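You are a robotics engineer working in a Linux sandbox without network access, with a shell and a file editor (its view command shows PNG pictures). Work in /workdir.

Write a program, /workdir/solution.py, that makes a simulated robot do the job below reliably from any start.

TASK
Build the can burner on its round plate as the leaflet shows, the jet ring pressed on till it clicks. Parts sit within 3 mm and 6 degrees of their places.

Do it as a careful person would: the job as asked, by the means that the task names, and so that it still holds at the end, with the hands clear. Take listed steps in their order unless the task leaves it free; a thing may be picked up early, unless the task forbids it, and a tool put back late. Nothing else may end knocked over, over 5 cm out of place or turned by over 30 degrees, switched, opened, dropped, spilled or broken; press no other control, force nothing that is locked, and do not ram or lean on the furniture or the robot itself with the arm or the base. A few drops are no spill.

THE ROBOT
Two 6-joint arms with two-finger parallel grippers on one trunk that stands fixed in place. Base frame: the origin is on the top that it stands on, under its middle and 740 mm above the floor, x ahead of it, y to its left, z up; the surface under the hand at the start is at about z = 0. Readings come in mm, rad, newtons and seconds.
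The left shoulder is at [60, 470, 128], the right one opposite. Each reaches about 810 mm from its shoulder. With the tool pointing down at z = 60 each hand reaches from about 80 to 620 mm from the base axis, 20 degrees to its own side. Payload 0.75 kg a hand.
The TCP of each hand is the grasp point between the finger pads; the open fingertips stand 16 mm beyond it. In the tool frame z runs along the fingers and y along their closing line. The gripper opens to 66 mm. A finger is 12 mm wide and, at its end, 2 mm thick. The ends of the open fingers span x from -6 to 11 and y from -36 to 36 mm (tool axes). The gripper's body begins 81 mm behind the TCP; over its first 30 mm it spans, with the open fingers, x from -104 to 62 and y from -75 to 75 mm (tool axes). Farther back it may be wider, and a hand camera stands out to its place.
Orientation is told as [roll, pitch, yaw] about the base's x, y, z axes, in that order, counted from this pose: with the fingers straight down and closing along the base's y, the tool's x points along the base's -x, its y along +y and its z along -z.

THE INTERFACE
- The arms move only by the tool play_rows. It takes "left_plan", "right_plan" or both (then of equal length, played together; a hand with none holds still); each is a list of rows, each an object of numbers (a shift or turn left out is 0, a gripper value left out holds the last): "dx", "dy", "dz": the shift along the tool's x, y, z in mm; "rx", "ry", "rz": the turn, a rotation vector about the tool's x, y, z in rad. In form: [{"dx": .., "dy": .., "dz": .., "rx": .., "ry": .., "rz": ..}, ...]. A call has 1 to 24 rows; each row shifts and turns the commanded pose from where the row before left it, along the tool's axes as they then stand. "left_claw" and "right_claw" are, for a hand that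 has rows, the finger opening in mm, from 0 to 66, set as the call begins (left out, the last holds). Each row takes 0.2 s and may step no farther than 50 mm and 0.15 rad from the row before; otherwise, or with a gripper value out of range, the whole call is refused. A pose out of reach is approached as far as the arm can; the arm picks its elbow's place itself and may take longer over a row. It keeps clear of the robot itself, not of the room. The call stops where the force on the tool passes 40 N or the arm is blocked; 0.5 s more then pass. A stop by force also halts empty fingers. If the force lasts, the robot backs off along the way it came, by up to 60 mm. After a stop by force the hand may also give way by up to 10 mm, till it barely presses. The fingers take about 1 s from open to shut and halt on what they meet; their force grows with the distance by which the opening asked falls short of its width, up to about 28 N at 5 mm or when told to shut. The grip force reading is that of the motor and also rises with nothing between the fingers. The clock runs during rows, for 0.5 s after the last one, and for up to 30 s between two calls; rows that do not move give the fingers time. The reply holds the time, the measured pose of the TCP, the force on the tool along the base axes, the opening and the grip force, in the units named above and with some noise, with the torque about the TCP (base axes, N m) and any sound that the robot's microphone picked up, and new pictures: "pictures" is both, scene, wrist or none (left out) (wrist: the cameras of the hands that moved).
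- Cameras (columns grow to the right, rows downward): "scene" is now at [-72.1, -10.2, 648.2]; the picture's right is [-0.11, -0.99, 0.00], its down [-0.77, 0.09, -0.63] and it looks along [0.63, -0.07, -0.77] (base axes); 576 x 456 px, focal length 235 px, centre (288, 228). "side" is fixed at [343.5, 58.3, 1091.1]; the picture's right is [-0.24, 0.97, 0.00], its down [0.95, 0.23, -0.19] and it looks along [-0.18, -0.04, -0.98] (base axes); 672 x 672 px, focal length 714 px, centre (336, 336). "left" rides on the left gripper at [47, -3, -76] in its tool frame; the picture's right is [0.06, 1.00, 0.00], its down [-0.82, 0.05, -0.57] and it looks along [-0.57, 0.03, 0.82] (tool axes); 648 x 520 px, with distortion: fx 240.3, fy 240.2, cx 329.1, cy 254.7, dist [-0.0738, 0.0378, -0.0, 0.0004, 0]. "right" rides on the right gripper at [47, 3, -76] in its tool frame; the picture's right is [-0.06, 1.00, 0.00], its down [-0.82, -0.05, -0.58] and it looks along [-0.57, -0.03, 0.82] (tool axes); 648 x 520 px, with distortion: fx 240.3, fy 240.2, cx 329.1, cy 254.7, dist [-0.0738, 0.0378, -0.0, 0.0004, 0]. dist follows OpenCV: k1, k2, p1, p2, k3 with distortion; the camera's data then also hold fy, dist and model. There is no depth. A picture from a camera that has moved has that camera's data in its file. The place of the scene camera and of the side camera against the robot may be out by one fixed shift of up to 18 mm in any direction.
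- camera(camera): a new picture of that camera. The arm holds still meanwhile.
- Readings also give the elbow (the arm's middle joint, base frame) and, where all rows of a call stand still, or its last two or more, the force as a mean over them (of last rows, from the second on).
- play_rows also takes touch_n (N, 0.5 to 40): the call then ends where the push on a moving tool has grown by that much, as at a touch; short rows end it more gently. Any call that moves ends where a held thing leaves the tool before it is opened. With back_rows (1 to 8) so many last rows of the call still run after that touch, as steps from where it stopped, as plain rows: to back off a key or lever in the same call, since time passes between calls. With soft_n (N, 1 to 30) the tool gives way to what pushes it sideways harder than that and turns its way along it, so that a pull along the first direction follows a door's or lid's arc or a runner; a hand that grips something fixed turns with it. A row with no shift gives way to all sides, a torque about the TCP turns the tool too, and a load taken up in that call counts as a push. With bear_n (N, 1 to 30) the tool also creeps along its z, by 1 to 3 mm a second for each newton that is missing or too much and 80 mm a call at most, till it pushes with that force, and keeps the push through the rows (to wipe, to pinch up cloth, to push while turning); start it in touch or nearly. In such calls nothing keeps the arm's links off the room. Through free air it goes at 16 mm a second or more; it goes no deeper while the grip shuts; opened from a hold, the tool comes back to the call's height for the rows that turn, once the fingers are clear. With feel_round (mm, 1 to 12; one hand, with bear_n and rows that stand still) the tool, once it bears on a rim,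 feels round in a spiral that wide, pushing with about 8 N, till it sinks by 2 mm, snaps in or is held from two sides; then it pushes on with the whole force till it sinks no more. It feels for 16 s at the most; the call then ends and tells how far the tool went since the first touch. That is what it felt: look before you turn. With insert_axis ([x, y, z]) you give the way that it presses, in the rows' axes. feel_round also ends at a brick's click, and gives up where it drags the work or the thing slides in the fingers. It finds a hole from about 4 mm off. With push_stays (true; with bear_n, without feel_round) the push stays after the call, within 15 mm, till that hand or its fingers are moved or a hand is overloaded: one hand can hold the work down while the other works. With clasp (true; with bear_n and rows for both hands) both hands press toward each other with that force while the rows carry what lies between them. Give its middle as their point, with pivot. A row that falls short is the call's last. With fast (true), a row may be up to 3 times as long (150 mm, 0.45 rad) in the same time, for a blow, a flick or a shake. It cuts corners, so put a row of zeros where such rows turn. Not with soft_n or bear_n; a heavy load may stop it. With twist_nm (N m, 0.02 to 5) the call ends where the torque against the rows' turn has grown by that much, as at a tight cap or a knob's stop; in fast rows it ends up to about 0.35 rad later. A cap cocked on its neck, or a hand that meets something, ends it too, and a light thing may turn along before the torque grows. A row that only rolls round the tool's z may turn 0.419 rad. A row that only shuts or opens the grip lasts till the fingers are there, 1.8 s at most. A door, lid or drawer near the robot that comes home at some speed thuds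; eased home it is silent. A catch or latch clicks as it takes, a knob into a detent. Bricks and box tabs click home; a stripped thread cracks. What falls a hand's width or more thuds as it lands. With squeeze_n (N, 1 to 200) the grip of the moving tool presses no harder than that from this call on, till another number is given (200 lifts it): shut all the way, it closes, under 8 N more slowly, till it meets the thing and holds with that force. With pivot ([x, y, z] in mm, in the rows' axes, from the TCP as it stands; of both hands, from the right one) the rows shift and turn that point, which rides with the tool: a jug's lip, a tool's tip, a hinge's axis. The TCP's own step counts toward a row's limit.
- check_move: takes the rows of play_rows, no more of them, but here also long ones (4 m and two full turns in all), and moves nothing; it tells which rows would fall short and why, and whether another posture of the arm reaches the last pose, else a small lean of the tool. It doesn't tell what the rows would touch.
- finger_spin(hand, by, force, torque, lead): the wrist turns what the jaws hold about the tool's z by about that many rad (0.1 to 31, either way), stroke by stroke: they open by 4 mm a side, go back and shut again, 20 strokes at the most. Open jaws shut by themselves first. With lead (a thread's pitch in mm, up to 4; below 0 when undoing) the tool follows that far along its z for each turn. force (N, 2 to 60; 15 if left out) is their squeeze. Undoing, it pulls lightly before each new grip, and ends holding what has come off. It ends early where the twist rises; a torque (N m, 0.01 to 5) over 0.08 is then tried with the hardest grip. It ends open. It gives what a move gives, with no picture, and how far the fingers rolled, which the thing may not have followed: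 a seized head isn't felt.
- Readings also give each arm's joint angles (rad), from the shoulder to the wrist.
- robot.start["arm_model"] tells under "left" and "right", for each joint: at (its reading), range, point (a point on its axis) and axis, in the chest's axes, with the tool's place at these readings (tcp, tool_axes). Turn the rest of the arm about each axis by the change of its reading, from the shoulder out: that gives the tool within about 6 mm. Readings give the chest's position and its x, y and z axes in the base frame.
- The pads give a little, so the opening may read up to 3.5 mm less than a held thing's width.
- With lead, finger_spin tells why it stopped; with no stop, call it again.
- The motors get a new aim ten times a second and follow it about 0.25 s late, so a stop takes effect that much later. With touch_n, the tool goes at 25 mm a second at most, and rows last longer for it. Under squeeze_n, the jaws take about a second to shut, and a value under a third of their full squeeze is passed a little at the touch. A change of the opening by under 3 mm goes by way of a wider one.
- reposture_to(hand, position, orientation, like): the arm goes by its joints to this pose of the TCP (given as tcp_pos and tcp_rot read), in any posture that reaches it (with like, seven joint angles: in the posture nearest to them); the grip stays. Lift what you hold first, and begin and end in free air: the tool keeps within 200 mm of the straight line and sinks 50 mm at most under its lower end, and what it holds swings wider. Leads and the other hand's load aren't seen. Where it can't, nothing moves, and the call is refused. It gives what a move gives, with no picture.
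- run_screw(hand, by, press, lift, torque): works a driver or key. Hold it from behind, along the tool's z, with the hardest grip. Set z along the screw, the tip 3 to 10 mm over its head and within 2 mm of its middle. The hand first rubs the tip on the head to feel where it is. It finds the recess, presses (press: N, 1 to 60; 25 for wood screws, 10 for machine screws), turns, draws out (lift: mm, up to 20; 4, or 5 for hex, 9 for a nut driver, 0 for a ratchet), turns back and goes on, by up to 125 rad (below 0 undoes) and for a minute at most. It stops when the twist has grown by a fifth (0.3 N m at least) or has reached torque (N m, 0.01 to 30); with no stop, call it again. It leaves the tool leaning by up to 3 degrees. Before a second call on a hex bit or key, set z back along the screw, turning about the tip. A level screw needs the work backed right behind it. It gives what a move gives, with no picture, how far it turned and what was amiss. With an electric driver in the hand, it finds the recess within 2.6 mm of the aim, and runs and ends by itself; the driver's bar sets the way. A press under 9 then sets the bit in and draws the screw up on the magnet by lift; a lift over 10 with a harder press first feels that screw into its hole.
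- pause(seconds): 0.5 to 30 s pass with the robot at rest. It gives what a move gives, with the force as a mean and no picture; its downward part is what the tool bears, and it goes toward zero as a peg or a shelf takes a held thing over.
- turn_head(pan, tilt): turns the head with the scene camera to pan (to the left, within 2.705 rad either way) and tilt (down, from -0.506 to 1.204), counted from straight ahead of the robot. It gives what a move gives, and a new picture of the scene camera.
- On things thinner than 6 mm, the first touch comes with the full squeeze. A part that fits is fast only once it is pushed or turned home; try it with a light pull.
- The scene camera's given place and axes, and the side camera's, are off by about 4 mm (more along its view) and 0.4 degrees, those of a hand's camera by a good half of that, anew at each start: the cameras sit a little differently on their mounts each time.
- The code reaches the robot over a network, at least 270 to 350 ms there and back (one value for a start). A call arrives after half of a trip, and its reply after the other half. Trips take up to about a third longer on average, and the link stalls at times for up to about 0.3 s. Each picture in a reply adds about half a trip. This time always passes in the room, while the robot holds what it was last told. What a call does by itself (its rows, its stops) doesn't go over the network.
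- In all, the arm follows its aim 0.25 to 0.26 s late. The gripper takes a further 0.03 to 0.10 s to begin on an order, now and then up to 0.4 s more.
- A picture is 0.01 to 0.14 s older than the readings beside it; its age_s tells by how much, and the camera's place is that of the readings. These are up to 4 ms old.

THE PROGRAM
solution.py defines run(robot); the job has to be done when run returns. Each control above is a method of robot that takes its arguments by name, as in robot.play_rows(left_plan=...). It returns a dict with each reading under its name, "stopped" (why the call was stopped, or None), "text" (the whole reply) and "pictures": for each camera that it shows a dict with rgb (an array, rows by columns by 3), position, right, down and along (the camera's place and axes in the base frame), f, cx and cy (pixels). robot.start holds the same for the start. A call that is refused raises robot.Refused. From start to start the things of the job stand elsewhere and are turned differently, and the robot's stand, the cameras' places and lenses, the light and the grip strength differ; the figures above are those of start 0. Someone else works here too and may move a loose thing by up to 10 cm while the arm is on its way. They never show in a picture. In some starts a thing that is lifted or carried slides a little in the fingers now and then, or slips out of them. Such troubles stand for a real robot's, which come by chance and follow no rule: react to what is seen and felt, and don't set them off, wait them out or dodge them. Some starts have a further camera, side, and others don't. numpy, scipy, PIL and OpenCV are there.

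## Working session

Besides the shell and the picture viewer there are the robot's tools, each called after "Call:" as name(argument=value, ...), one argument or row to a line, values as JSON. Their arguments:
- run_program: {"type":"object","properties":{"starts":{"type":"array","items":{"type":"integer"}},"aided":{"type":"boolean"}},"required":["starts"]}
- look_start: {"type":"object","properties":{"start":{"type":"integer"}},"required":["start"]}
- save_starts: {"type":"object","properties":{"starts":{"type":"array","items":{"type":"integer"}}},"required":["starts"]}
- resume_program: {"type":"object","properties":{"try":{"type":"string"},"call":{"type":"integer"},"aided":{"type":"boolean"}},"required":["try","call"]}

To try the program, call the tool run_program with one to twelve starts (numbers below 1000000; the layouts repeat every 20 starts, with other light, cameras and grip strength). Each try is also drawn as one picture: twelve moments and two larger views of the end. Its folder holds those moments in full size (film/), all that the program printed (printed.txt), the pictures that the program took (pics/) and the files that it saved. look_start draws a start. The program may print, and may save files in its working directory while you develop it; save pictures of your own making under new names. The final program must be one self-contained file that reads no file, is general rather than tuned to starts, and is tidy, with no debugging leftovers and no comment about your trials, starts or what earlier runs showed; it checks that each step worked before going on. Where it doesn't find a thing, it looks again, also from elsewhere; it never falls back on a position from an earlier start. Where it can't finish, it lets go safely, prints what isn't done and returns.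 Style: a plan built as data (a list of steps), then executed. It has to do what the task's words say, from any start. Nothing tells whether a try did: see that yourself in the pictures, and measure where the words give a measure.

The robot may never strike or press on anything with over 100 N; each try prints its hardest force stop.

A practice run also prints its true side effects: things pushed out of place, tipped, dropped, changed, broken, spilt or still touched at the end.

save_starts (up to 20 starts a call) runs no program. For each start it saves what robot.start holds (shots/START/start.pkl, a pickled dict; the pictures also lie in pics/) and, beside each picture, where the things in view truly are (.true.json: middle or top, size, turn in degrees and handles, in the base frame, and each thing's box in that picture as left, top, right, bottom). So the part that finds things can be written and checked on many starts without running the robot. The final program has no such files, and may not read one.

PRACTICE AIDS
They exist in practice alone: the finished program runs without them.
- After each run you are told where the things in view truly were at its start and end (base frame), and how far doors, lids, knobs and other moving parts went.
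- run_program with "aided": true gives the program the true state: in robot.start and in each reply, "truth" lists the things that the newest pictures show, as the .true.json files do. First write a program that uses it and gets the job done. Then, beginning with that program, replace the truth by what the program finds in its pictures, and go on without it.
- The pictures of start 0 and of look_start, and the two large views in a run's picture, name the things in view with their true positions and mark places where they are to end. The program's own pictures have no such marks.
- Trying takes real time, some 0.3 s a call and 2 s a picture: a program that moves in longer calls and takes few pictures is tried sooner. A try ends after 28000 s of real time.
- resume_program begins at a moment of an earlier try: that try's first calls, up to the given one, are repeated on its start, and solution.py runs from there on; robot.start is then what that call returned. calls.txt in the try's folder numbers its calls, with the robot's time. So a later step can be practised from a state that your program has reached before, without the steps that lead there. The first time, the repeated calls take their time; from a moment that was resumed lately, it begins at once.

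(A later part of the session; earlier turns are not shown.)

```bash
cd /workdir && ls && wc -l src/*.py && cat src/a_head.py src/b_shapes.py
```

```text
an1.py
an10.py
an2.py
an3.py
an4.py
an5.py
an6.py
an7.py
an8.py
an9.py
build.py
col.py
cov.py
cov2.py
dev.py
e1.py
e2.py
e3.py
e4.py
e5.py
e6.py
ed.py
ev1.py
ev2.py
ev3.py
gs.py
ja.py
lg.py
lib0.py
lib1.py
mont.py
moves.py
old_g_find_truth.py
pics
plot.py
refine.py
res.py
runs
shots
show.py
show_truth.py
slides.py
solution.py
src
src_019
st2.py
start0
t.py
t1.py
t2.py
t3.py
t4.py
t5.py
v
   87 src/a_head.py
  203 src/b_shapes.py
  206 src/c_vision.py
  199 src/d_arm.py
   80 src/e_parts.py
  145 src/f_bench.py
  157 src/g_find.py
  188 src/h_hand.py
  235 src/i_job.py
 1500 total
"""Builds the can burner on its plate in the leaflet's order.

The head camera finds the parts roughly. Each hand's camera then measures them by
fitting their known edges, and guides every grasp and every insertion. Lengths are
in mm, angles in rad, and a pose is a 4 x 4 matrix.
"""
from contextlib import suppress
from dataclasses import dataclass
from itertools import product

import cv2
import numpy as np
from numpy.linalg import inv, norm
from scipy.optimize import least_squares
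from scipy.spatial.transform import Rotation

DEG = np.pi / 180
UP = np.array([0, 0, 1.0])


class Trouble(Exception):
    """A move or a check did not come out as it should."""


# ---------------------------------------------------------------- geometry

def twist(vector):
    """The pose for a shift and a rotation vector, six numbers in all."""
    pose = np.eye(4)
    pose[:3, :3] = cv2.Rodrigues(np.array(vector[3:], float))[0]
    pose[:3, 3] = vector[:3]
    return pose


def untwist(pose):
    return np.r_[pose[:3, 3], Rotation.from_matrix(pose[:3, :3]).as_rotvec()]


def shift(x=0.0, y=0.0, z=0.0):
    return twist((x, y, z, 0, 0, 0))


def turn(x=0.0, y=0.0, z=0.0):
    return twist((0, 0, 0, x, y, z))


def apply(pose, points):
    return points @ pose[:3, :3].T + pose[:3, 3]


def unit(vectors):
    return vectors / (norm(vectors, axis=-1, keepdims=True) + 1e-12)


def tilt_of(pose):
    return np.arccos(np.clip(pose[2, 2], -1, 1))


def yaw_of(pose):
    return np.arctan2(pose[1, 0] - pose[0, 1], pose[0, 0] + pose[1, 1])


def apart(pose, other):
    return norm(pose[:2, 3] - other[:2, 3])


def levelled(pose):
    return shift(*pose[:3, 3]) @ turn(z=yaw_of(pose))


def pointing(yaw, lean):
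    """Fingers down, turned by yaw, their tips leaning away from the camera's side."""
    return turn(z=yaw) @ turn(y=np.pi - lean)


@dataclass
class Block:
    """An obstacle: a box that stands on its pose, widened all round by a radius."""
    pose: np.ndarray
    size: tuple
    radius: float = 0.0

    def distance(self, points):
        half = np.array(self.size) / 2
        beyond = np.abs(apply(inv(self.pose), points) - (0, 0, half[2])) - half
        aside = norm(np.maximum(beyond[:, :2], 0), axis=1) - self.radius
        return np.hypot(np.maximum(aside, 0), np.maximum(beyond[:, 2], 0))
# ---------------------------------------------------------------- shapes

def circle(radius, z, count=60):
    """Points round the z axis, each with its tangent: rows of six numbers."""
    angle = (np.arange(count) + 0.5) * 2 * np.pi / count
    cos, sin = np.cos(angle), np.sin(angle)
    return np.c_[radius * cos, radius * sin, np.full(count, z), -sin, cos, np.zeros(count)]


def line(start, end, spacing=2.5):
    """Points between two ends, each with its tangent."""
    span = np.subtract(end, start)
    count = max(2, round(norm(span) / spacing))
    share = (np.arange(count)[:, None] + 1) / (count + 1)
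    return np.c_[start + share * span, np.tile(unit(span), (count, 1))]


def sides(corners):
    return zip(corners, corners[1:] + corners[:1])


def stencil(corners):
    """A test of whether points (a >= 0, b) lie inside a polygon."""
    cells = np.zeros((1000, 1000), np.uint8)
    cv2.fillPoly(cells, [np.round(np.add(corners, (0, 1)) * 10).astype(np.int32)], 1)

    def cell(value):
        return np.clip(value * 10 + 0.5, 0, 999).astype(np.int32)

    return lambda a, b: cells[cell(b + 1), cell(a)] > 0


class Shape:
    """A rigid thing as a camera sees it. Its origin is the middle of its underside."""
    size = (0.0, 0.0, 0.0)
    radius = 0.0
    paint = ()

    def __init__(self, edges):
        self.sharp = np.vstack(edges)
        self.hull = self.sharp[::3, :3]

    @property
    def centre(self):
        return np.array([0, 0, self.size[2] / 2])

    @property
    def bound(self):
        return norm(np.array(self.size) / 2 + (self.radius, 0, 0))

    def block(self, pose):
        return Block(pose, self.size, self.radius)

    def resting(self, way):
        """Its pose, turned this way, with its middle over the origin and its lowest point at z = 0."""
        return shift(*-apply(way, self.centre)[:2], -apply(way, self.hull)[:, 2].min()) @ way

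    def edges(self, eye):
        return self.sharp

    def edge_on(self, eye):
        return False

    def solid(self, points):
        return np.zeros(points.shape[:-1], bool)

    def hides(self, points, eye):
        """Which of the points this shape hides from the eye."""
        rays = unit(eye - points)
        nearest = ((self.centre - points) * rays).sum(1, keepdims=True)
        hidden = norm(points + nearest * rays - self.centre, axis=1) < self.bound
        lengths = nearest[hidden] + np.arange(-self.bound, self.bound, 0.5)
        probes = points[hidden, None] + lengths[..., None] * rays[hidden, None]
        hidden[hidden] = (self.solid(probes.astype(np.float32)) & (lengths > 1.2)).any(1)
        return hidden


def rectangle(length, width, z=0.0):
    corners = [(x * length / 2, y * width / 2, z) for x, y in ((-1, -1), (1, -1), (1, 1), (-1, 1))]
    return Shape([line(*ends, 10) for ends in sides(corners)])


class Round(Shape):
    """A turned part, given by its section (radius, z) and the corners that show as rims."""
    best_lean = 12
    spins = np.arange(24) * 15 * DEG
    ways = [turn(z=yaw * DEG) @ turn(y=tilt * DEG)
            for tilt, step in ((0, 360), (14, 90), (30, 90), (90, 20), (180, 360))
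            for yaw in range(0, 360, step)]

    def __init__(self, section, rims, paint):
        super().__init__([circle(*section[i], max(36, round(section[i][0] * 2.5))) for i in rims])
        self.inside = stencil(section)
        self.hull = np.vstack([circle(*corner, 16)[:, :3] for corner in section if corner[0]])
        self.flanks = [(low, high) for low, high in sides(section)
                       if high[1] - low[1] > 5 and abs(high[0] - low[0]) < 1]
        self.radius, height = np.max(section, axis=0)
        self.size = (0, 0, height)
        self.paint = [(colour, circle(radius, z, 20)[:, :3]) for colour, radius, z in paint]

    def edges(self, eye):
        found = [self.sharp]
        for (low, high), sign in product(self.flanks, (-1, 1)):
            if low[0] < norm(eye[:2]):
                angle = np.arctan2(eye[1], eye[0]) + sign * np.arccos(low[0] / norm(eye[:2]))
                ends = [(r * np.cos(angle), r * np.sin(angle), z) for r, z in (low, high)]
                found.append(line(*ends, max(1.5, 0.9 / norm(unit(eye - ends[1])[:2]))))
        return np.vstack(found)

    def solid(self, points):
        return self.inside(np.sqrt(points[..., 0] ** 2 + points[..., 1] ** 2) + 0.2, points[..., 2])


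class Plate(Round):
    """The priming plate: a disc with a seat for the cup and four slotted blocks."""
    NEAR, FAR, HALF, TOP = 33.35, 58.65, 4.47, 22.0
    ways = [turn(z=yaw * DEG) for yaw in range(-40, 41, 10)]

    def __init__(self):
        super().__init__([(0, 0), (64, 2), (64, 7.9), (30.3, 7.9), (30.3, 11.8), (28.2, 11.8),
                          (27, 8), (0, 8)], (1, 2, 4, 5),
                         [("slate", radius, 8) for radius in (15, 36, 46, 54, 61)])
        self.size = (0, 0, self.TOP)
        edges = []
        for inset in (1.78, 0):
            near, far, half = self.NEAR + inset, self.FAR - inset, self.HALF - inset
            corners = [(near, -half), (far, -half), (far, half), (near, half)]
            edges += [line((*a, self.TOP), (*b, self.TOP)) for a, b in sides(corners)]
        edges += [line((*corner, 8), (*corner, self.TOP)) for corner in corners]
        vectors = np.vstack(edges).reshape(-1, 3)
        self.sharp = np.vstack([self.sharp] + [apply(turn(z=k * 90 * DEG), vectors).reshape(-1, 6)
                                               for k in range(4)])

    def solid(self, points):
        x, y, z = np.abs(points[..., 0]), np.abs(points[..., 1]), points[..., 2]
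        along, across = np.maximum(x, y), np.minimum(x, y)
        block = (along > self.NEAR) & (along < self.FAR) & (across < self.HALF) & (z < self.TOP)
        return block | super().solid(points)


class Support(Shape):
    """A pot support: an arch of sheet in its y-z plane, notched from above or from below."""
    size = (2.0, 110.0, 78.0)
    best_lean = 24
    spins = (0.0, np.pi)
    ways = [turn(z=yaw * DEG) @ turn(y=tilt * DEG)
            for tilt, step in ((3, 180), (25, 20), (55, 20), (86, 10)) for yaw in range(0, 360, step)]

    def __init__(self, colour, notch_up):
        arch = [(25, 58), (37, 46), (37, 0), (55, 0), (55, 74), (51, 78)]
        if notch_up:
            half = [(0, 58), *arch, (3.5, 78), (1.5, 74), (1.5, 68), (0, 68)]
        else:
            half = [(0, 68), (1.5, 68), (1.5, 62), (3.5, 58), *arch, (0, 78)]
        edges = [line((0, *a), (0, *b)) for a, b in zip(half, half[1:])]
        for z in (30, 46, 62):
            hole = circle(3.8, 0, 10)[:, [2, 0, 1, 5, 3, 4]]
            edges.append(hole * (1, 1, 1, -1, -1, -1) + (0, 46, z, 0, 0, 0))
        super().__init__(edges + [edge * (1, -1, 1, 1, 1, -1) for edge in edges])
        self.inside = stencil(half)
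        spots = [(y, 68) for y in range(8, 40, 4)] + list(product((40, 46, 52), (22, 38, 54, 70)))
        self.paint = [(colour, np.array([(x, sign * y, z) for y, z in spots]))
                      for x, sign in product((-1, 1), repeat=2)]

    def edges(self, eye):
        """The outline: on the far face where the cut side shows, else on the near one."""
        outward = np.cross(self.sharp[:, 3:], (1, 0, 0))
        cut_shows = ((eye - self.sharp[:, :3]) * outward).sum(1) > 0
        edges = self.sharp.copy()
        edges[:, 0] = np.where(cut_shows, -1, 1) * np.sign(eye[0])
        return np.vstack([edges, edges[cut_shows] * (-1, 1, 1, 1, 1, 1)])

    def edge_on(self, eye):
        return abs(unit(eye - self.centre)[0]) < 0.2

    def solid(self, points):
        return (np.abs(points[..., 0]) < 0.999) & self.inside(np.abs(points[..., 1]), points[..., 2])


def finger_edges(opening):
    """The edges of both fingers that a hand's own camera sees, in the tool's frame."""
    ends = [((-1.5, 0, 16), (6.7, 0, 16)), ((-1.21, 0, 16), (-17.49, 4.45, -30)),
            ((8.66, 1.87, 16), (17.92, 21.68, -30))]
    return Shape([line(*(np.add(pair, (0, opening / 2, 0)) * (1, sign, 1)), 1.5)
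                  for pair, sign in product(ends, (-1, 1))])


def hand_spheres(opening):
    """Spheres (x, y, z, radius) that cover the hand, in the tool's frame."""
    sections = [(16, -1.5, 9, 2, 0), (8, -4, 10, 5.5, 0), (-2, -8, 12, 10, 1), (-15, -12, 15, 15, 3),
                (-30, -17.5, 18, 22, 5), (-45, -22, 21, 40, 7), (-62, -26, 24, 42, 8)]
    fingers = [(x, sign * (opening / 2 + out), z, radius) for z, low, high, thick, radius in sections
               for x, out, sign in product((low, (low + high) / 2, high), (0, thick), (-1, 1))]
    body = product(np.linspace(-98, 56, 8), np.linspace(-69, 69, 7), (-87, -125), (12,))
    camera = product((35, 62), (-18, 0, 18), (-72,), (12,))
    wrist = [(0, 0, -160, 55), (0, 0, -200, 55)]
    return np.array([*fingers, *body, *camera, *wrist], float)


def hand_blocks(tool):
    """A hand as an obstacle to the other one: fingers, body and wrist."""
    return [Block(tool @ shift(z=-60), (50, 100, 76)), Block(tool @ shift(-21, 0, -140), (166, 150, 70)),
            Block(tool @ shift(z=-250), (0, 0, 110), 55)]
```

```bash
cd /workdir && cat src/c_vision.py src/d_arm.py
```

```text
# ---------------------------------------------------------------- vision

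DIRECTIONS = 8
WIDE, NARROW = (7, 4, 2.5, 1.5), (3.5, 2, 1.5)
LOOSE = (15, 15, 6, 0.2, 0.2, 0.1)
COLOURS = {  # logarithms of red / green, blue / green and brightness, and their spreads
    "black": ((0.08, -0.07, -2.0), (0.2, 0.27, 0.7)),
    "blue": ((-0.05, 0.25, -1.2), (0.22, 0.35, 0.8)),
    "brass": ((0.35, -1.0, -0.35), (0.19, 0.32, 0.7)),
    "copper": ((0.58, -0.52, -0.9), (0.18, 0.26, 0.9)),
    "red": ((0.75, -0.12, -1.2), (0.32, 0.25, 0.9)),
    "silver": ((0.04, -0.02, -0.25), (0.11, 0.14, 0.6)),
    "slate": ((0.0, 0.04, -0.8), (0.11, 0.14, 0.5)),
    "steel": ((0.12, -0.14, -0.65), (0.15, 0.17, 0.4)),
}


class View:
    """One picture with its camera's pose, and with what stands in its way."""

    def __init__(self, picture):
        self.rgb = np.asarray(picture["rgb"])
        self.image = cv2.GaussianBlur(self.rgb.astype(np.float32), (0, 0), 0.7)
        self.focal = np.array([picture["f"], picture.get("fy", picture["f"])])
        self.middle = np.array([picture["cx"], picture["cy"]])
        self.lens = picture.get("dist", (0, 0, 0, 0, 0))
        axes = np.array([picture[key] for key in ("right", "down", "along")]).T
        self.pose = twist([*picture["position"], *Rotation.from_matrix(axes).as_rotvec()])
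        self.clear = np.zeros(self.rgb.shape[:2], np.uint8)
        self.clear[4:-4, 4:-4] = 1
        self.blockers = []
        self.grain = 0.6 + 2 * np.median(norm(np.diff(self.image[::4], axis=1), axis=2))
        self.maps = {}
        self.light = np.percentile(self.image[::4, ::4, 1], 85)

    def project(self, points):
        local = apply(inv(self.pose), points)
        x, y = np.clip(local[:, :2] / np.maximum(local[:, 2:], 1), -4, 4).T
        k1, k2, p1, p2, _ = self.lens
        r2 = x * x + y * y
        gain = 1 + k1 * r2 + k2 * r2 * r2 + 2 * p1 * y + 2 * p2 * x
        return np.c_[x * gain + p2 * r2, y * gain + p1 * r2] * self.focal + self.middle

    def cells(self, points):
        """The rows and the columns of these points, kept within the picture."""
        pixels = np.clip(self.project(points.reshape(-1, 3)) + 0.5, 0, np.array(self.clear.shape[::-1]) - 1)
        return tuple(pixels.astype(int).T[::-1].reshape(2, *points.shape[:-1]))

    def eye(self, pose):
        return (inv(pose) @ self.pose)[:3, 3]

    def shows(self, shape, pose, points):
        """Which of these points of a shape the picture should show."""
        placed = apply(pose, points)
        shown = self.clear[self.cells(placed)] > 0
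        for other, where in [(shape, pose), *self.blockers]:
            shown[shown] = ~other.hides(apply(inv(where), placed[shown]), self.eye(where))
        return shown

    def shown_edges(self, shape, pose):
        edges = shape.edges(self.eye(pose))
        return edges[self.shows(shape, pose, edges[:, :3])]

    def trace(self, edges, pose):
        """The pixels of these edges, and their normals in the picture."""
        pixels = self.project(apply(pose, edges[:, :3]))
        along = unit(self.project(apply(pose, edges[:, :3] + 0.1 * edges[:, 3:])) - pixels)
        return pixels, along[:, ::-1] * (-1, 1)

    def crossings(self, pixels, normals, reach):
        """The edges that cross each normal: how far off they lie, and how plain they are (0..1)."""
        steps = np.arange(-reach - 1, reach + 1.01, 0.5)
        grid = pixels[:, None] + steps[:, None] * normals[:, None]
        aside = (normals[:, ::-1] * (1, -1))[:, None]
        lanes = [cv2.remap(self.image, (grid + k * aside).astype(np.float32), None, cv2.INTER_CUBIC,
                           borderMode=cv2.BORDER_REPLICATE) for k in (-1, 0, 1)]
        profile = sum(lanes) / 3
        slope = norm(profile[:, 2:] - profile[:, :-2], axis=2)
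        skew = norm(lanes[2] - lanes[0], axis=2)[:, 2:-2] / 2
        before, here, after = slope[:, :-2], slope[:, 1:-1], slope[:, 2:]
        peak = (here > before) & (here >= after)
        offsets = steps[2:-2] + peak * (before - after) / np.minimum(before - 2 * here + after, -1e-6) / 4
        return offsets, peak * self.plainness(here, skew)

    def likeness(self, colour, values):
        red, green, blue = np.moveaxis(np.log(values + 6.0), -1, 0)
        tones = np.stack([red - green, blue - green, green - np.log(self.light + 6)], axis=-1)
        middle, spread = COLOURS[colour]
        return np.exp(-np.square((tones - middle) / spread).sum(-1) / 2)

    def colour_match(self, shape, pose):
        """How well the picture has a shape's colours where it should (0..1)."""
        shown = [(colour, points[self.shows(shape, pose, points)]) for colour, points in shape.paint]
        return np.concatenate([self.likeness(colour, self.image[self.cells(apply(pose, points))])
                               for colour, points in shown] + [[0]]).mean()

    def plainness(self, slope, skew):
        return slope ** 2 / (slope ** 2 + (2.5 * skew) ** 2 + self.grain * slope + self.grain ** 2)

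    def edge_maps(self, slack):
        """For each direction, how plainly an edge runs within slack pixels of each pixel."""
        if slack not in self.maps:
            dx, dy = (cv2.Scharr(self.image, -1, k, 1 - k, scale=1 / 32) for k in (1, 0))
            xx, xy, yy = (dx * dx).sum(2), (dx * dy).sum(2), (dy * dy).sum(2)
            angles = np.arange(DIRECTIONS, dtype=np.float32) * np.float32(np.pi / DIRECTIONS)
            slopes = [np.sqrt(np.abs(xx * cos * cos + 2 * xy * cos * sin + yy * sin * sin))
                      for cos, sin in zip(np.cos(angles), np.sin(angles))]
            kernel = np.ones((2 * slack - 1,) * 2, np.uint8)
            self.maps[slack] = np.array([
                cv2.dilate(cv2.GaussianBlur(self.plainness(slope, slopes[k - DIRECTIONS // 2]),
                                            (0, 0), 0.8), kernel) for k, slope in enumerate(slopes)])
        return self.maps[slack]


@dataclass
class Sighting:
    """A fitted pose; quality is the share of the expected edges that the pictures confirm."""
    pose: np.ndarray
    quality: float = 0.0
    points: int = 0
    information: np.ndarray = None

    @property
    def evidence(self):
        return (self.quality - 0.2) * self.points


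def fit(shape, views, guess, spread, reaches=WIDE, start=None):
    """Moves a shape till its edges lie on those in the views; spread is the doubt about guess."""
    pose = guess if start is None else start
    prior = np.diag(1 / np.square(spread))
    for reach in reaches:
        if reach in (reaches[0], reaches[-2]):
            shown = [(view, view.shown_edges(shape, pose)) for view in views]
        found = []
        for view, edges in shown:
            if len(edges) > 10:
                pixels, normals = view.trace(edges, pose)
                slopes = [((view.project(apply(pose @ twist(1e-4 * way), edges[:, :3])) - pixels)
                           * normals).sum(1) * 1e4 for way in np.eye(6)]
                found.append((np.transpose(slopes), *view.crossings(pixels, normals, reach)))
        if not found:
            return Sighting(guess)
        slopes, offsets, plainness = map(np.vstack, zip(*found))
        rows = np.arange(len(slopes))
        away, step = untwist(inv(guess) @ pose), np.zeros(6)
        for width in reach * np.array([1, 0.8, 0.6, 0.5, 0.5]):
            trust = plainness / (1 + ((offsets - (slopes @ step)[:, None]) / width) ** 2) ** 2
            best = trust.argmax(1)
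            weighted = slopes.T * trust[rows, best] / (1 + width) ** 2
            information = weighted @ slopes
            step = np.linalg.solve(information + prior, weighted @ offsets[rows, best] - prior @ away)
        pose = pose @ twist(step)
    hits = plainness * np.exp(-(offsets - (slopes @ step)[:, None]) ** 2)
    return Sighting(pose, hits.max(1).mean(), len(rows), information)


def lattice(reach, spacing):
    """Shifts in even steps, out to a reach along each axis."""
    steps = [np.arange(-(far // spacing), far // spacing + 1) * spacing for far in reach]
    return np.stack(np.meshgrid(*steps, indexing="ij"), axis=-1).reshape(-1, 3)


def slide(shape, view, pose, shifts, slack=2):
    """Tries a shape at each of the shifts, and returns the one that suits the picture best."""
    edges = view.shown_edges(shape, pose)
    if len(edges) < 30:
        return Sighting(pose)
    edges = edges[::len(edges) // 110 + 1]
    normals = view.trace(edges, pose)[1]
    directions = np.round(np.arctan2(normals[:, 1], normals[:, 0]) * DIRECTIONS / np.pi).astype(int)
    cells = view.cells(apply(pose, edges[:, :3]) + shifts[:, None])
    scores = view.edge_maps(slack)[(directions % DIRECTIONS, *cells)].mean(1)
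    return Sighting(shift(*shifts[scores.argmax()]) @ pose, scores.max(), len(edges))


def best_of(sightings):
    return max(sightings, key=lambda sighting: sighting.evidence)


def search(shape, view, guesses, shifts, spread, keep=4):
    """The best fit of a shape at any of the shifts from any of the guessed poses."""
    slid = sorted((slide(shape, view, guess, shifts) for guess in guesses), key=lambda s: -s.quality)
    return best_of(fit(shape, [view], found.pose, spread) for found in slid[:keep])


def refine(shape, view, pose):
    """Fits a shape that lies near this pose, trying it tipped a little each way."""
    for reach in (11, 4):
        guesses = [pose @ shift(*shape.centre) @ turn(*np.multiply(way, 0.6 * reach / shape.bound))
                   @ shift(*-shape.centre) for way in ((0, 0), (1, 0), (-1, 0), (0, 1), (0, -1))]
        seen = search(shape, view, guesses, lattice((reach, reach, reach / 2), reach / 7), LOOSE)
        pose = seen.pose
    return seen


def polish(shape, views, guess, spread, hops, start=None):
    """Fits a shape, then again from poses a hop away, for as long as that gives a better fit."""
    best = fit(shape, views, guess, spread, start=start)
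    for _ in range(3):
        other = best_of(fit(shape, views, guess, spread, NARROW, best.pose @ twist(sign * np.array(hop)))
                        for hop, sign in product(hops, (-1, 1)))
        if other.evidence < best.evidence + 4:
            break
        best = other
    return best
# ---------------------------------------------------------------- arms

UPPER_ARM, FOREARM, HAND, LONGEST, CRANK = 305.85, 300.0, 199.7, 599.0, 0.19595
GIVE = np.array([5, 5, 3, 20, 20, 20]) * 1e-6  # rad per N mm of torque
LOWEST = np.array([-2.9, -1.7, 0.52, -2.6, 0.2, -2.9])
HIGHEST = np.array([2.9, 1.17, 2.9, 2.6, 2.12, 2.9])
CAMERA_MOUNTS = {"left": twist((46.925, -2.872, -77.054, -0.4905, -0.4616, 1.4596)),
                 "right": twist((46.937, 2.928, -75.855, -0.4689, -0.4983, 1.5743))}
FINGER_OUTLINE = np.array([(-26, 5, -58), (-17.5, 3, -30), (-2, -0.7, 16.5), (9.5, -0.7, 16.5),
                           (9.5, 2.5, 16.5), (19, 22, -30), (22, 60, -38), (-26, 60, -70)])
FULLY_OPEN = 66.0
ASTRAY = np.repeat((35, 0.15), 3)
FREE, TOUCHING = (0.4, 0.6, 0, 0, 0.7, 0), (0.3, 0, 0, 0, 0.4, 0)


class Arm:
    """One arm. Its poses are true ones: the motors' readings plus the calibrated offsets."""

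    def __init__(self, robot, side):
        self.robot, self.side = robot, side
        self.sign = 1 if side == "left" else -1
        self.shoulder = np.array([60.0, 470.0 * self.sign, 128.1])
        self.home = shift(310, 400 * self.sign, 220) @ pointing(-20 * DEG * self.sign, 0)
        self.mount = CAMERA_MOUNTS[side]
        self.offsets, self.trim = np.zeros(6), np.zeros(6)
        self.opening, self.clicks, self.halted = FULLY_OPEN, 0, False
        self.load = self.held = self.width = None
        self.read(robot.start)
        self.command = self.forward(self.motors)
        self.aim = self.anchor = self.angles
        self.focus, self.push = np.zeros(3), 0.0

    @property
    def angles(self):
        return self.motors + self.offsets

    @property
    def tool(self):
        return self.forward(self.angles)

    @property
    def lost_load(self):
        return self.load is not None and self.opening < max(self.width - 6, 0.5)

    def forward(self, angles):
        swing, lift, elbow, roll, bend, spin = angles
        return (twist((*self.shoulder, 0, 0, swing)) @ turn(y=lift + CRANK)
                @ twist((0, 0, UPPER_ARM, 0, elbow - CRANK, 0)) @ twist((0, 0, FOREARM, 0, 0, roll))
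                @ turn(y=bend) @ twist((0, 0, HAND, 0, 0, spin)))

    def inverse(self, pose):
        x, y, z = pose[:3, 3] - HAND * pose[:3, 2] - self.shoulder
        cosine = (x * x + y * y + z * z - UPPER_ARM ** 2 - FOREARM ** 2) / (2 * UPPER_ARM * FOREARM)
        fold = np.arccos(np.clip(cosine, -1, 1))
        lift = np.arctan2(np.hypot(x, y), z) - np.arctan2(np.sin(fold), UPPER_ARM / FOREARM + cosine)
        swing = np.arctan2(y, x)
        wrist = turn(y=-lift - fold) @ turn(z=-swing) @ pose
        return np.array([swing, lift - CRANK, fold + CRANK, np.arctan2(wrist[1, 2], wrist[0, 2]),
                         tilt_of(wrist), np.arctan2(wrist[2, 1], -wrist[2, 0])])

    def span(self, pose):
        """The wrist's level way from the shoulder, and the least and most length that it may have.

        The least keeps the elbow over the arm's own foot, clear of the wall on the left.
        """
        wrist = pose[:3, 3] - HAND * pose[:3, 2] - self.shoulder
        back = 30 / max(-unit(wrist[:2])[1], 0.55) if self.side == "left" else 150
        drop = np.sqrt(UPPER_ARM ** 2 - back ** 2) - wrist[2]
        least = np.sqrt(max(FOREARM ** 2 - drop ** 2, 0)) - back
        return wrist[:2], max(least, 120), np.sqrt(LONGEST ** 2 - wrist[2] ** 2)

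    def nearest(self, pose):
        """The joint angles for a pose, moved level into reach if need be."""
        way, least, most = self.span(pose)
        return self.inverse(shift(*unit(way) * np.clip(norm(way), least, most) - way) @ pose)

    def room(self, pose):
        """How far the tightest joint is from its end at this pose; below 0 it is out of reach."""
        angles = self.inverse(pose) - self.offsets
        way, least, _ = self.span(pose)
        return min((angles - LOWEST).min(), (HIGHEST - angles).min(), (norm(way) - least) / 60)

    def bearing(self, point):
        return np.arctan2(point[1] - self.shoulder[1], point[0] - self.shoulder[0])

    def sees_edge_on(self, shape, held):
        return shape.edge_on((inv(held) @ self.mount)[:3, 3])

    def read(self, reply):
        self.reply = reply
        self.clicks += "heard: snap" in reply.get("text", "")
        self.opening = reply.get(f"{self.side}_gripper_width", self.opening)
        picture = (reply.get("pictures") or {}).get(self.side)
        if picture is None:
            rotation = Rotation.from_euler("xyz", reply[f"{self.side}_tcp_rot"]).as_rotvec()
            self.motors = self.inverse(twist([*reply[f"{self.side}_tcp_pos"], *rotation]) @ turn(y=np.pi))
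            return
        self.view = View(picture)
        self.motors = self.inverse(self.view.pose @ inv(CAMERA_MOUNTS[self.side]))
        self.view.pose = self.tool @ self.mount
        self.view.clear[470:] = 0
        for sign in (-1, 1):
            outline = apply(self.tool, (FINGER_OUTLINE + (0, self.opening / 2, 0)) * (1, sign, 1))
            cv2.fillPoly(self.view.clear, [self.view.project(outline).astype(np.int32)], 0)

    def lead(self, angles, heading):
        """How far the motors' aim must lie beyond these angles, against weight and friction."""
        out = np.sin(angles[1] + CRANK)
        sag = np.array([0, -4 - 12 * out, -6, 0, -1, 0])
        play = np.array([1.2 + 1.2 * out, 5 + 10 * abs(out), 2, 1.5, 2, 1.5])
        return self.trim + (sag + heading * play) / 1000

    def levers(self):
        """How the focus moves with each joint, in mm per rad."""
        moved = [apply(self.forward(self.angles + 1e-4 * joint), self.focus) for joint in np.eye(6)]
        return (moved - apply(self.tool, self.focus)).T * 1e4

    def correction(self, angles):
        """The turns of base, shoulder and wrist that bring the focus to where these angles put it."""
        miss = apply(self.forward(angles), self.focus) - apply(self.tool, self.focus)
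        return np.linalg.lstsq(self.levers() * (1, 1, 0, 0, 1, 0), miss, rcond=0.05)[0]

    def follow(self, path, opening=None, look=False, learn=0, push=0.0, rest=2, **options):
        """Plays a list of joint angles, in the end pushing down with push newtons.

        A share (learn) of the miss at its end trims later moves.
        """
        rows = []
        for angles, force in zip(path, np.linspace(self.push, push, len(path) + 1)[1:]):
            self.anchor = np.clip(self.anchor, angles - 0.004, angles + 0.004)
            heading = (angles - self.anchor) / 0.004
            if abs(path[-1][0] - self.angles[0]) < 0.015:
                heading[0] = np.clip(self.correction(path[-1])[0] / 0.002, -1, 1)
            lead = self.lead(angles, heading) - force * GIVE * self.levers()[2]
            rows += self.rows_to(self.forward(angles - self.offsets + lead))
            self.aim, self.push = angles, force
        rows += [{}] * rest
        if opening is not None:
            options[f"{self.side}_claw"] = float(min(opening, FULLY_OPEN))
        while rows:
            options[f"{self.side}_plan"], rows = rows[:24], rows[24:]
            if look and not rows:
                options["pictures"] = "wrist"
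            self.read(self.robot.play_rows(**options))
            self.check_arrival(ended=not rows)
        if self.lost_load:
            raise Trouble(f"the {self.load.name} slipped out of the fingers")
        if len(path):
            self.trim[0] /= 2
            self.trim += np.clip(self.correction(self.aim), -0.02, 0.02) * learn

    def rows_to(self, command):
        """The rows that take the commanded pose to this one."""
        whole = untwist(inv(self.command) @ command)
        rows = []
        for remaining in range(int(max(norm(whole[:3]) / 48, norm(whole[3:]) / 0.145)) + 1, 0, -1):
            step = untwist(inv(self.command) @ command) / remaining
            rows.append(dict(zip(("dx", "dy", "dz", "rx", "ry", "rz"), step.tolist())))
            self.command = self.command @ twist(step)
        return rows

    def straight(self, start, end, pace):
        """Joint angles along the straight way between two poses, pace mm apart."""
        whole = untwist(inv(start) @ end)
        count = int(max(norm(whole[:3]), 200 * norm(whole[3:])) / pace) + 1
        return [self.nearest(start @ twist(whole * (k + 1) / count)) for k in range(count)]

    @staticmethod
    def sweep(start, end, fineness=1):
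        """Joint angles in even steps between two postures."""
        count = int((np.abs(end - start) / (0.06, 0.06, 0.1, 0.11, 0.11, 0.11)).max() * fineness) + 1
        return np.linspace(start, end, count + 1)[1:]

    def move(self, pose, pace=8.0, **options):
        self.follow(self.straight(self.forward(self.aim), pose, pace), **options)

    def set_fingers(self, opening, **options):
        self.follow([], opening, rest=6, **options)

    def look(self):
        self.read(self.robot.camera(camera=self.side))

    def reset(self):
        """Goes home by the joints, which also makes the commanded pose known."""
        orientation = Rotation.from_matrix((self.home @ turn(y=np.pi))[:3, :3]).as_euler("xyz")
        self.read(self.robot.reposture_to(hand=self.side, position=self.home[:3, 3].tolist(),
                                          orientation=orientation.tolist(),
                                          like=np.insert(self.inverse(self.home), 2, 0).tolist()))
        self.command, self.aim, self.trim = self.home, self.angles, np.zeros(6)
        self.halted = False
        self.check_arrival()

    def check_arrival(self, ended=True):
        """Raises Trouble if the last call was stopped, or if the move has ended far from its aim."""
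        astray = ended and norm(untwist(inv(self.tool) @ self.forward(self.aim)) / ASTRAY) > 1
        if self.reply["stopped"] or astray:
            self.command, self.aim = self.forward(self.motors), self.angles
            self.trim, self.push, self.halted = np.zeros(6), 0, True
            raise Trouble(f"the {self.side} arm stopped: {self.reply['stopped'] or 'short of its aim'}")
```

```bash
cd /workdir && cat src/e_parts.py src/f_bench.py
```

```text
# ---------------------------------------------------------------- the kit

@dataclass
class Grip:
    cost: float
    held: np.ndarray        # the part's pose in the tool's frame
    width: float
    depth: float            # how far the fingertips go down beside the part
    push: float = 0.0       # the force with which they bear on what the part lies on

    @property
    def opening(self):
        return min(FULLY_OPEN, self.width + 20)


@dataclass(eq=False)
class Part:
    name: str
    shape: Shape
    seat: np.ndarray        # its place in the plate's frame
    entry: float            # the height over that place at which it meets its guide,
    caught: float           # under which it can no longer leave the guide,
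    slack: float            # and at which it is let go
    width: float            # its width where it is gripped
    tips: float             # the height of the fingertips over its underside
    offsets: tuple = (0,)   # how far from its middle it may be gripped
    reversible: bool = False

    def grips(self, leans):
        """The ways to hold it from above with the hand at these leans (degrees)."""
        found = []
        for degrees, offset in product(leans, self.offsets):
            lean = degrees * DEG
            height = self.tips + 5 * (np.cos(lean) + abs(np.sin(lean)))
            tool = shift(0, -offset, height) @ pointing(90 * DEG, lean) @ shift(-2.5, 0, -11)
            found.append(Grip((abs(degrees - 15) + offset) / 15, inv(tool), self.width,
                              self.shape.size[2] - self.tips))
        return sorted(found, key=lambda grip: grip.cost)

    def same_as(self, pose):
        """This pose, and the one turned end for end if the part may go in either way."""
        return [pose] + [pose @ shift(z=self.shape.size[2]) @ turn(x=np.pi)] * self.reversible


PLATE = Plate()
BOARD_SIZE = (300, 760, 9)
BOARD = rectangle(*BOARD_SIZE)
LEAFLET = rectangle(297, 420)
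LEAFLET_FROM_BOARD = shift(173) @ turn(y=-63 * DEG) @ shift(148.5)
CUP = Part("blue fuel cup", Round(
    [(0, 0), (25, 0), (27, 1.9), (27, 9.6), (25.6, 9.6), (25.6, 16), (25, 18), (24.5, 18),
     (24.3, 2.5), (0, 2.5)], (2, 3, 6, 8),
    [("blue", 27, 6), ("silver", 8, 2.5), ("silver", 17, 2.5), ("silver", 24, 12)]),
    shift(z=8), entry=4, caught=2.5, slack=1, width=51, tips=10)
WICK = Part("black felt wick", Round(
    [(18.3, 0), (22.8, 1.7), (22.8, 25), (19.6, 26), (18.3, 23), (19, 1)], (0, 1, 2, 3),
    [("black", 22.8, 7), ("black", 22.8, 18), ("black", 21, 26), ("black", 17.9, 18)]),
    shift(z=11), entry=15, caught=9, slack=3, width=45, tips=14.5, reversible=True)
WALL = Part("copper inner wall", Round(
    [(16.1, 0), (17.3, 1), (17.3, 34), (15.8, 34), (16.6, 0.5)], (0, 1, 2, 3),
    [("copper", 17.4, 8), ("copper", 17.4, 24), ("copper", 16.7, 33.5), ("copper", 15.7, 28)]),
    shift(z=11), entry=26, caught=14, slack=5, width=35, tips=23.5, reversible=True)
RING = Part("red jet ring", Round(
    [(26, 0), (27.5, 0), (27.5, 22), (20.1, 30.1), (15.45, 30.1), (15.45, 28), (26, 21)], (1, 2, 3, 4),
    [("red", 27.5, 7), ("red", 27.5, 15), ("silver", 24, 26), ("silver", 18, 30.2)]),
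    shift(z=18.3), entry=19, caught=6.2, slack=4.5, width=55, tips=9)
PLUG = Part("brass filler plug", Round(
    [(0, 0), (13, 0), (15, 3), (15, 7.3), (18.5, 7.3), (18.5, 9.4), (7.05, 9.4), (7.05, 19.7),
     (0, 19.7)], (1, 4, 5, 6, 7),
    [("brass", 15.5, 9.5), ("brass", 11, 9.5), ("brass", 4, 19.8)]),
    shift(z=41.5), entry=7.5, caught=3.5, slack=1, width=14, tips=10.5)
STEEL = Part("steel pot support", Support("steel", notch_up=True),
             shift(z=9), entry=13, caught=5, slack=1, width=2, tips=62, offsets=(0, 14, 28))
BRASS = Part("brass pot support", Support("brass", notch_up=False),
             shift(z=9) @ turn(z=90 * DEG), entry=20, caught=3.5, slack=1, width=2, tips=62,
             offsets=(17, 27, 37))
KIT = (CUP, WICK, WALL, RING, PLUG, STEEL, BRASS)
LEG_GRIPS = [Grip(cost, inv(shift(0, leg, 38) @ pointing(0, lean * DEG) @ shift(-2.5, 0, -15)), 18, 5, push=4)
             for (cost, lean), leg in product(enumerate((-90, 90, 70)), (-46, 46))]
GUIDES = {WICK: CUP, WALL: WICK, RING: CUP, PLUG: RING}
# ---------------------------------------------------------------- the bench

ROOMY = 17.0
LINE_OF_SIGHT = np.array([-0.24, 0, 0.97])
CALIBRATION_VIEWS = [(210, 0, 12), (165, 45, 25), (165, -45, 5), (150, 0, 32), (150, -20, 18)]


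def whitened(sighting, view):
    """A function from the pose expected in the camera's frame to its miss in standard deviations."""
    doubt = inv(sighting.information + 1e-4 * np.eye(6)) + np.diag(np.square([0.25] * 3 + [0.002] * 3))
    scale, back = inv(np.linalg.cholesky(doubt)), inv(sighting.pose) @ view.pose
    return lambda expected: scale @ untwist(back @ expected)


def find_plate(view, near):
    """Fits the plate in a hand's picture, from a rough pose."""
    guesses = [levelled(near) @ twist((0, 0, z, 0, 0, yaw * DEG)) for z, yaw in product((-12, 0, 12), (-8, 0, 8))]
    rough = best_of(slide(PLATE, view, guess, lattice((60, 60, 0), 4), slack=4) for guess in guesses).pose
    guesses = [rough @ twist((0, 0, z, 0, 0, yaw * DEG)) for z, yaw in product((-8, 0, 8), range(-12, 13, 4))]
    spread = (15, 15, 15, 0.06, 0.06, 0.1)
    rough = search(PLATE, view, guesses, lattice((10, 10, 0), 1.6), spread).pose
    return polish(PLATE, [view], levelled(rough), spread, np.diag(spread)[3:] * 0.7, rough)


class Bench:
    """What is known of the things on the table, and how to move and look among them."""

    def __init__(self, robot):
        self.robot = robot
        self.arms = [Arm(robot, "left"), Arm(robot, "right")]
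        self.plate = shift(300)
        self.board = Block(self.plate, BOARD_SIZE)
        self.leaflet = Block(shift(700), (440, 3000, 300))
        self.head_error = shift()
        self.racks = {}
        self.loose = {}
        self.built = {}

    def fixtures(self):
        trunk = [Block(shift(), (0, 0, 65), 55), Block(shift(), (0, 0, 400), 40)]
        feet = [Block(shift(*arm.shoulder[:2]), (0, 0, 60), 100) for arm in self.arms]
        return [*trunk, *feet, self.leaflet]

    def floors(self):
        return [Block(shift(z=-100), (3000, 3000, 100)), self.board, Block(self.plate, (0, 0, 8), 64)]

    def things(self, without=None):
        """The shapes and poses of the parts that lie about, are built in or are held."""
        places = {**self.loose, **{part: self.plate @ pose for part, pose in self.built.items()},
                  **{arm.load: arm.tool @ arm.held for arm in self.arms if arm.load}}
        return [(part.shape, pose) for part, pose in places.items() if part is not without]

    def obstacles(self, without=None):
        slots = [Block(self.plate @ turn(z=k * 90 * DEG) @ shift(46), (26, 9, PLATE.TOP)) for k in range(4)]
        racks = [Block(pose, (16, 125, 14)) for pose in self.racks.values()]
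        return self.fixtures() + slots + racks + [shape.block(pose) for shape, pose in self.things(without)]

    def surroundings(self, arm):
        """All that a hand keeps clear of, with room for the other hand to go down."""
        other = self.other(arm).tool
        return self.floors() + self.obstacles(arm.load) + hand_blocks(other) + hand_blocks(shift(z=-40) @ other)

    @staticmethod
    def gaps(poses, spheres, blocks):
        """The narrowest gap to each of the blocks, for spheres that pass through these poses."""
        points = np.vstack([apply(pose, spheres[:, :3]) for pose in poses])
        radii = np.tile(spheres[:, 3], len(poses))
        return np.array([(block.distance(points) - radii).min() for block in blocks])

    def travel(self, arm, goal, **options):
        """Takes a hand, and the part that it holds, to a pose by the plainest way that is clear."""
        spheres = np.vstack([hand_spheres(arm.opening), hand_spheres(options.get("opening", arm.opening))])
        if arm.load:
            outline = apply(arm.held, arm.load.shape.hull)
            spheres = np.vstack([spheres, np.c_[outline, np.ones(len(outline))]])
        blocks, start, ways = self.surroundings(arm), arm.forward(arm.aim), []
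        wanted = np.clip(self.gaps([start, goal], spheres, blocks) + 6, 8, ROOMY)
        for bend, rise in product((0, 70, -70), (0, 15, 30, 50, 75, 100, 130, 170, 220)):
            height = min(start[2, 3], goal[2, 3]) + rise
            first, last = (arm.nearest(shift(z=max(0, height - end[2, 3])) @ end) for end in (start, goal))
            middle = (first + last) / 2
            if bend:
                middle = arm.nearest(shift(bend) @ arm.forward(middle))
            steps = [first, *arm.sweep(first, middle, 3), *arm.sweep(middle, last, 3)]
            lack = np.maximum(wanted - self.gaps([arm.forward(step) for step in steps], spheres, blocks), 0)
            ways.append((5 * (lack ** 2).sum() + rise + 3 * abs(bend), first, middle, last))
            if lack.max() < 1:
                break
        _, first, middle, last = min(ways, key=lambda way: way[0])
        arm.follow([*arm.straight(start, arm.forward(first), 15), first, *arm.sweep(first, middle),
                    *arm.sweep(middle, last), last, *arm.straight(arm.forward(last), goal, 15)], **options)

    def park(self, arm):
        if norm(arm.tool[:3, 3] - arm.home[:3, 3]) > 40:
            self.travel(arm, arm.home)

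    def other(self, arm):
        return self.arms[arm is self.arms[0]]

    def viewpoint(self, arm, point, distance, yaw=0, lean=15):
        """The free pose nearest to this distance, yaw and lean (degrees) from which a hand sees the point."""
        spheres, blocks = hand_spheres(FULLY_OPEN), self.surroundings(arm)
        changes = product((0, 25, 50, 90), range(-75, 76, 15), range(-63, 36, 7))
        for farther, more_yaw, more_lean in sorted(changes, key=lambda change: norm(np.divide(change, (5, 3, 1)))):
            sight = arm.mount[:3, 3] + (distance + farther) * LINE_OF_SIGHT
            pose = (shift(*point) @ pointing(arm.bearing(point) + (yaw + more_yaw) * DEG,
                                             (lean + more_lean) * DEG) @ shift(*-sight))
            if arm.room(pose) > 0.05 and self.gaps([pose], spheres, blocks).min() > ROOMY + 3:
                return pose
        return arm.home

    def look_at(self, arm, *wish):
        self.travel(arm, self.viewpoint(arm, *wish), opening=FULLY_OPEN, look=True)

    def calibrate(self):
        """Finds each arm's joint offsets and camera mount from its fingers and from the plate."""
        fingers, plates, rough = [], [], self.plate

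        def misses(values):
            self.plate = rough @ twist((*values[:2] * 25, 0, 0, 0, values[2] * 0.05))
            for arm, own in zip(self.arms, values[3:].reshape(2, 12)):
                arm.offsets = own[:6] * (0.02, 0.02, 0.02, 0.05, 0.05, 0.05)
                arm.mount = CAMERA_MOUNTS[arm.side] @ twist(own[6:] * np.repeat((1.8, 0.005), 3))
            return np.concatenate(
                [values] + [miss(inv(arm.mount)) for arm, miss in fingers]
                + [miss(inv(arm.forward(motors + arm.offsets) @ arm.mount) @ self.plate)
                   for arm, motors, miss in plates])

        values = np.zeros(27)
        for arm in self.arms:
            for wish in CALIBRATION_VIEWS:
                self.look_at(arm, self.plate[:3, 3], *wish)
                seen = find_plate(arm.view, self.plate)
                if seen.quality > 0.4:
                    plates.append((arm, arm.motors, whitened(seen, arm.view)))
                own = fit(finger_edges(arm.opening), [arm.view], arm.tool,
                          (2, 2, 2, 0.005, 0.005, 0.005), (14, 9, *WIDE))
                if own.quality > 0.5:
                    fingers.append((arm, whitened(own, arm.view)))
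                values = least_squares(misses, values, loss="soft_l1", f_scale=3, max_nfev=10).x
                misses(values)
            if sum(entry[0] is arm for entry in plates) < 3:
                raise Trouble(f"the {arm.side} hand's camera does not see the plate")
            self.park(arm)
        self.head_error = shift(*(self.plate - rough)[:3, 3])
```

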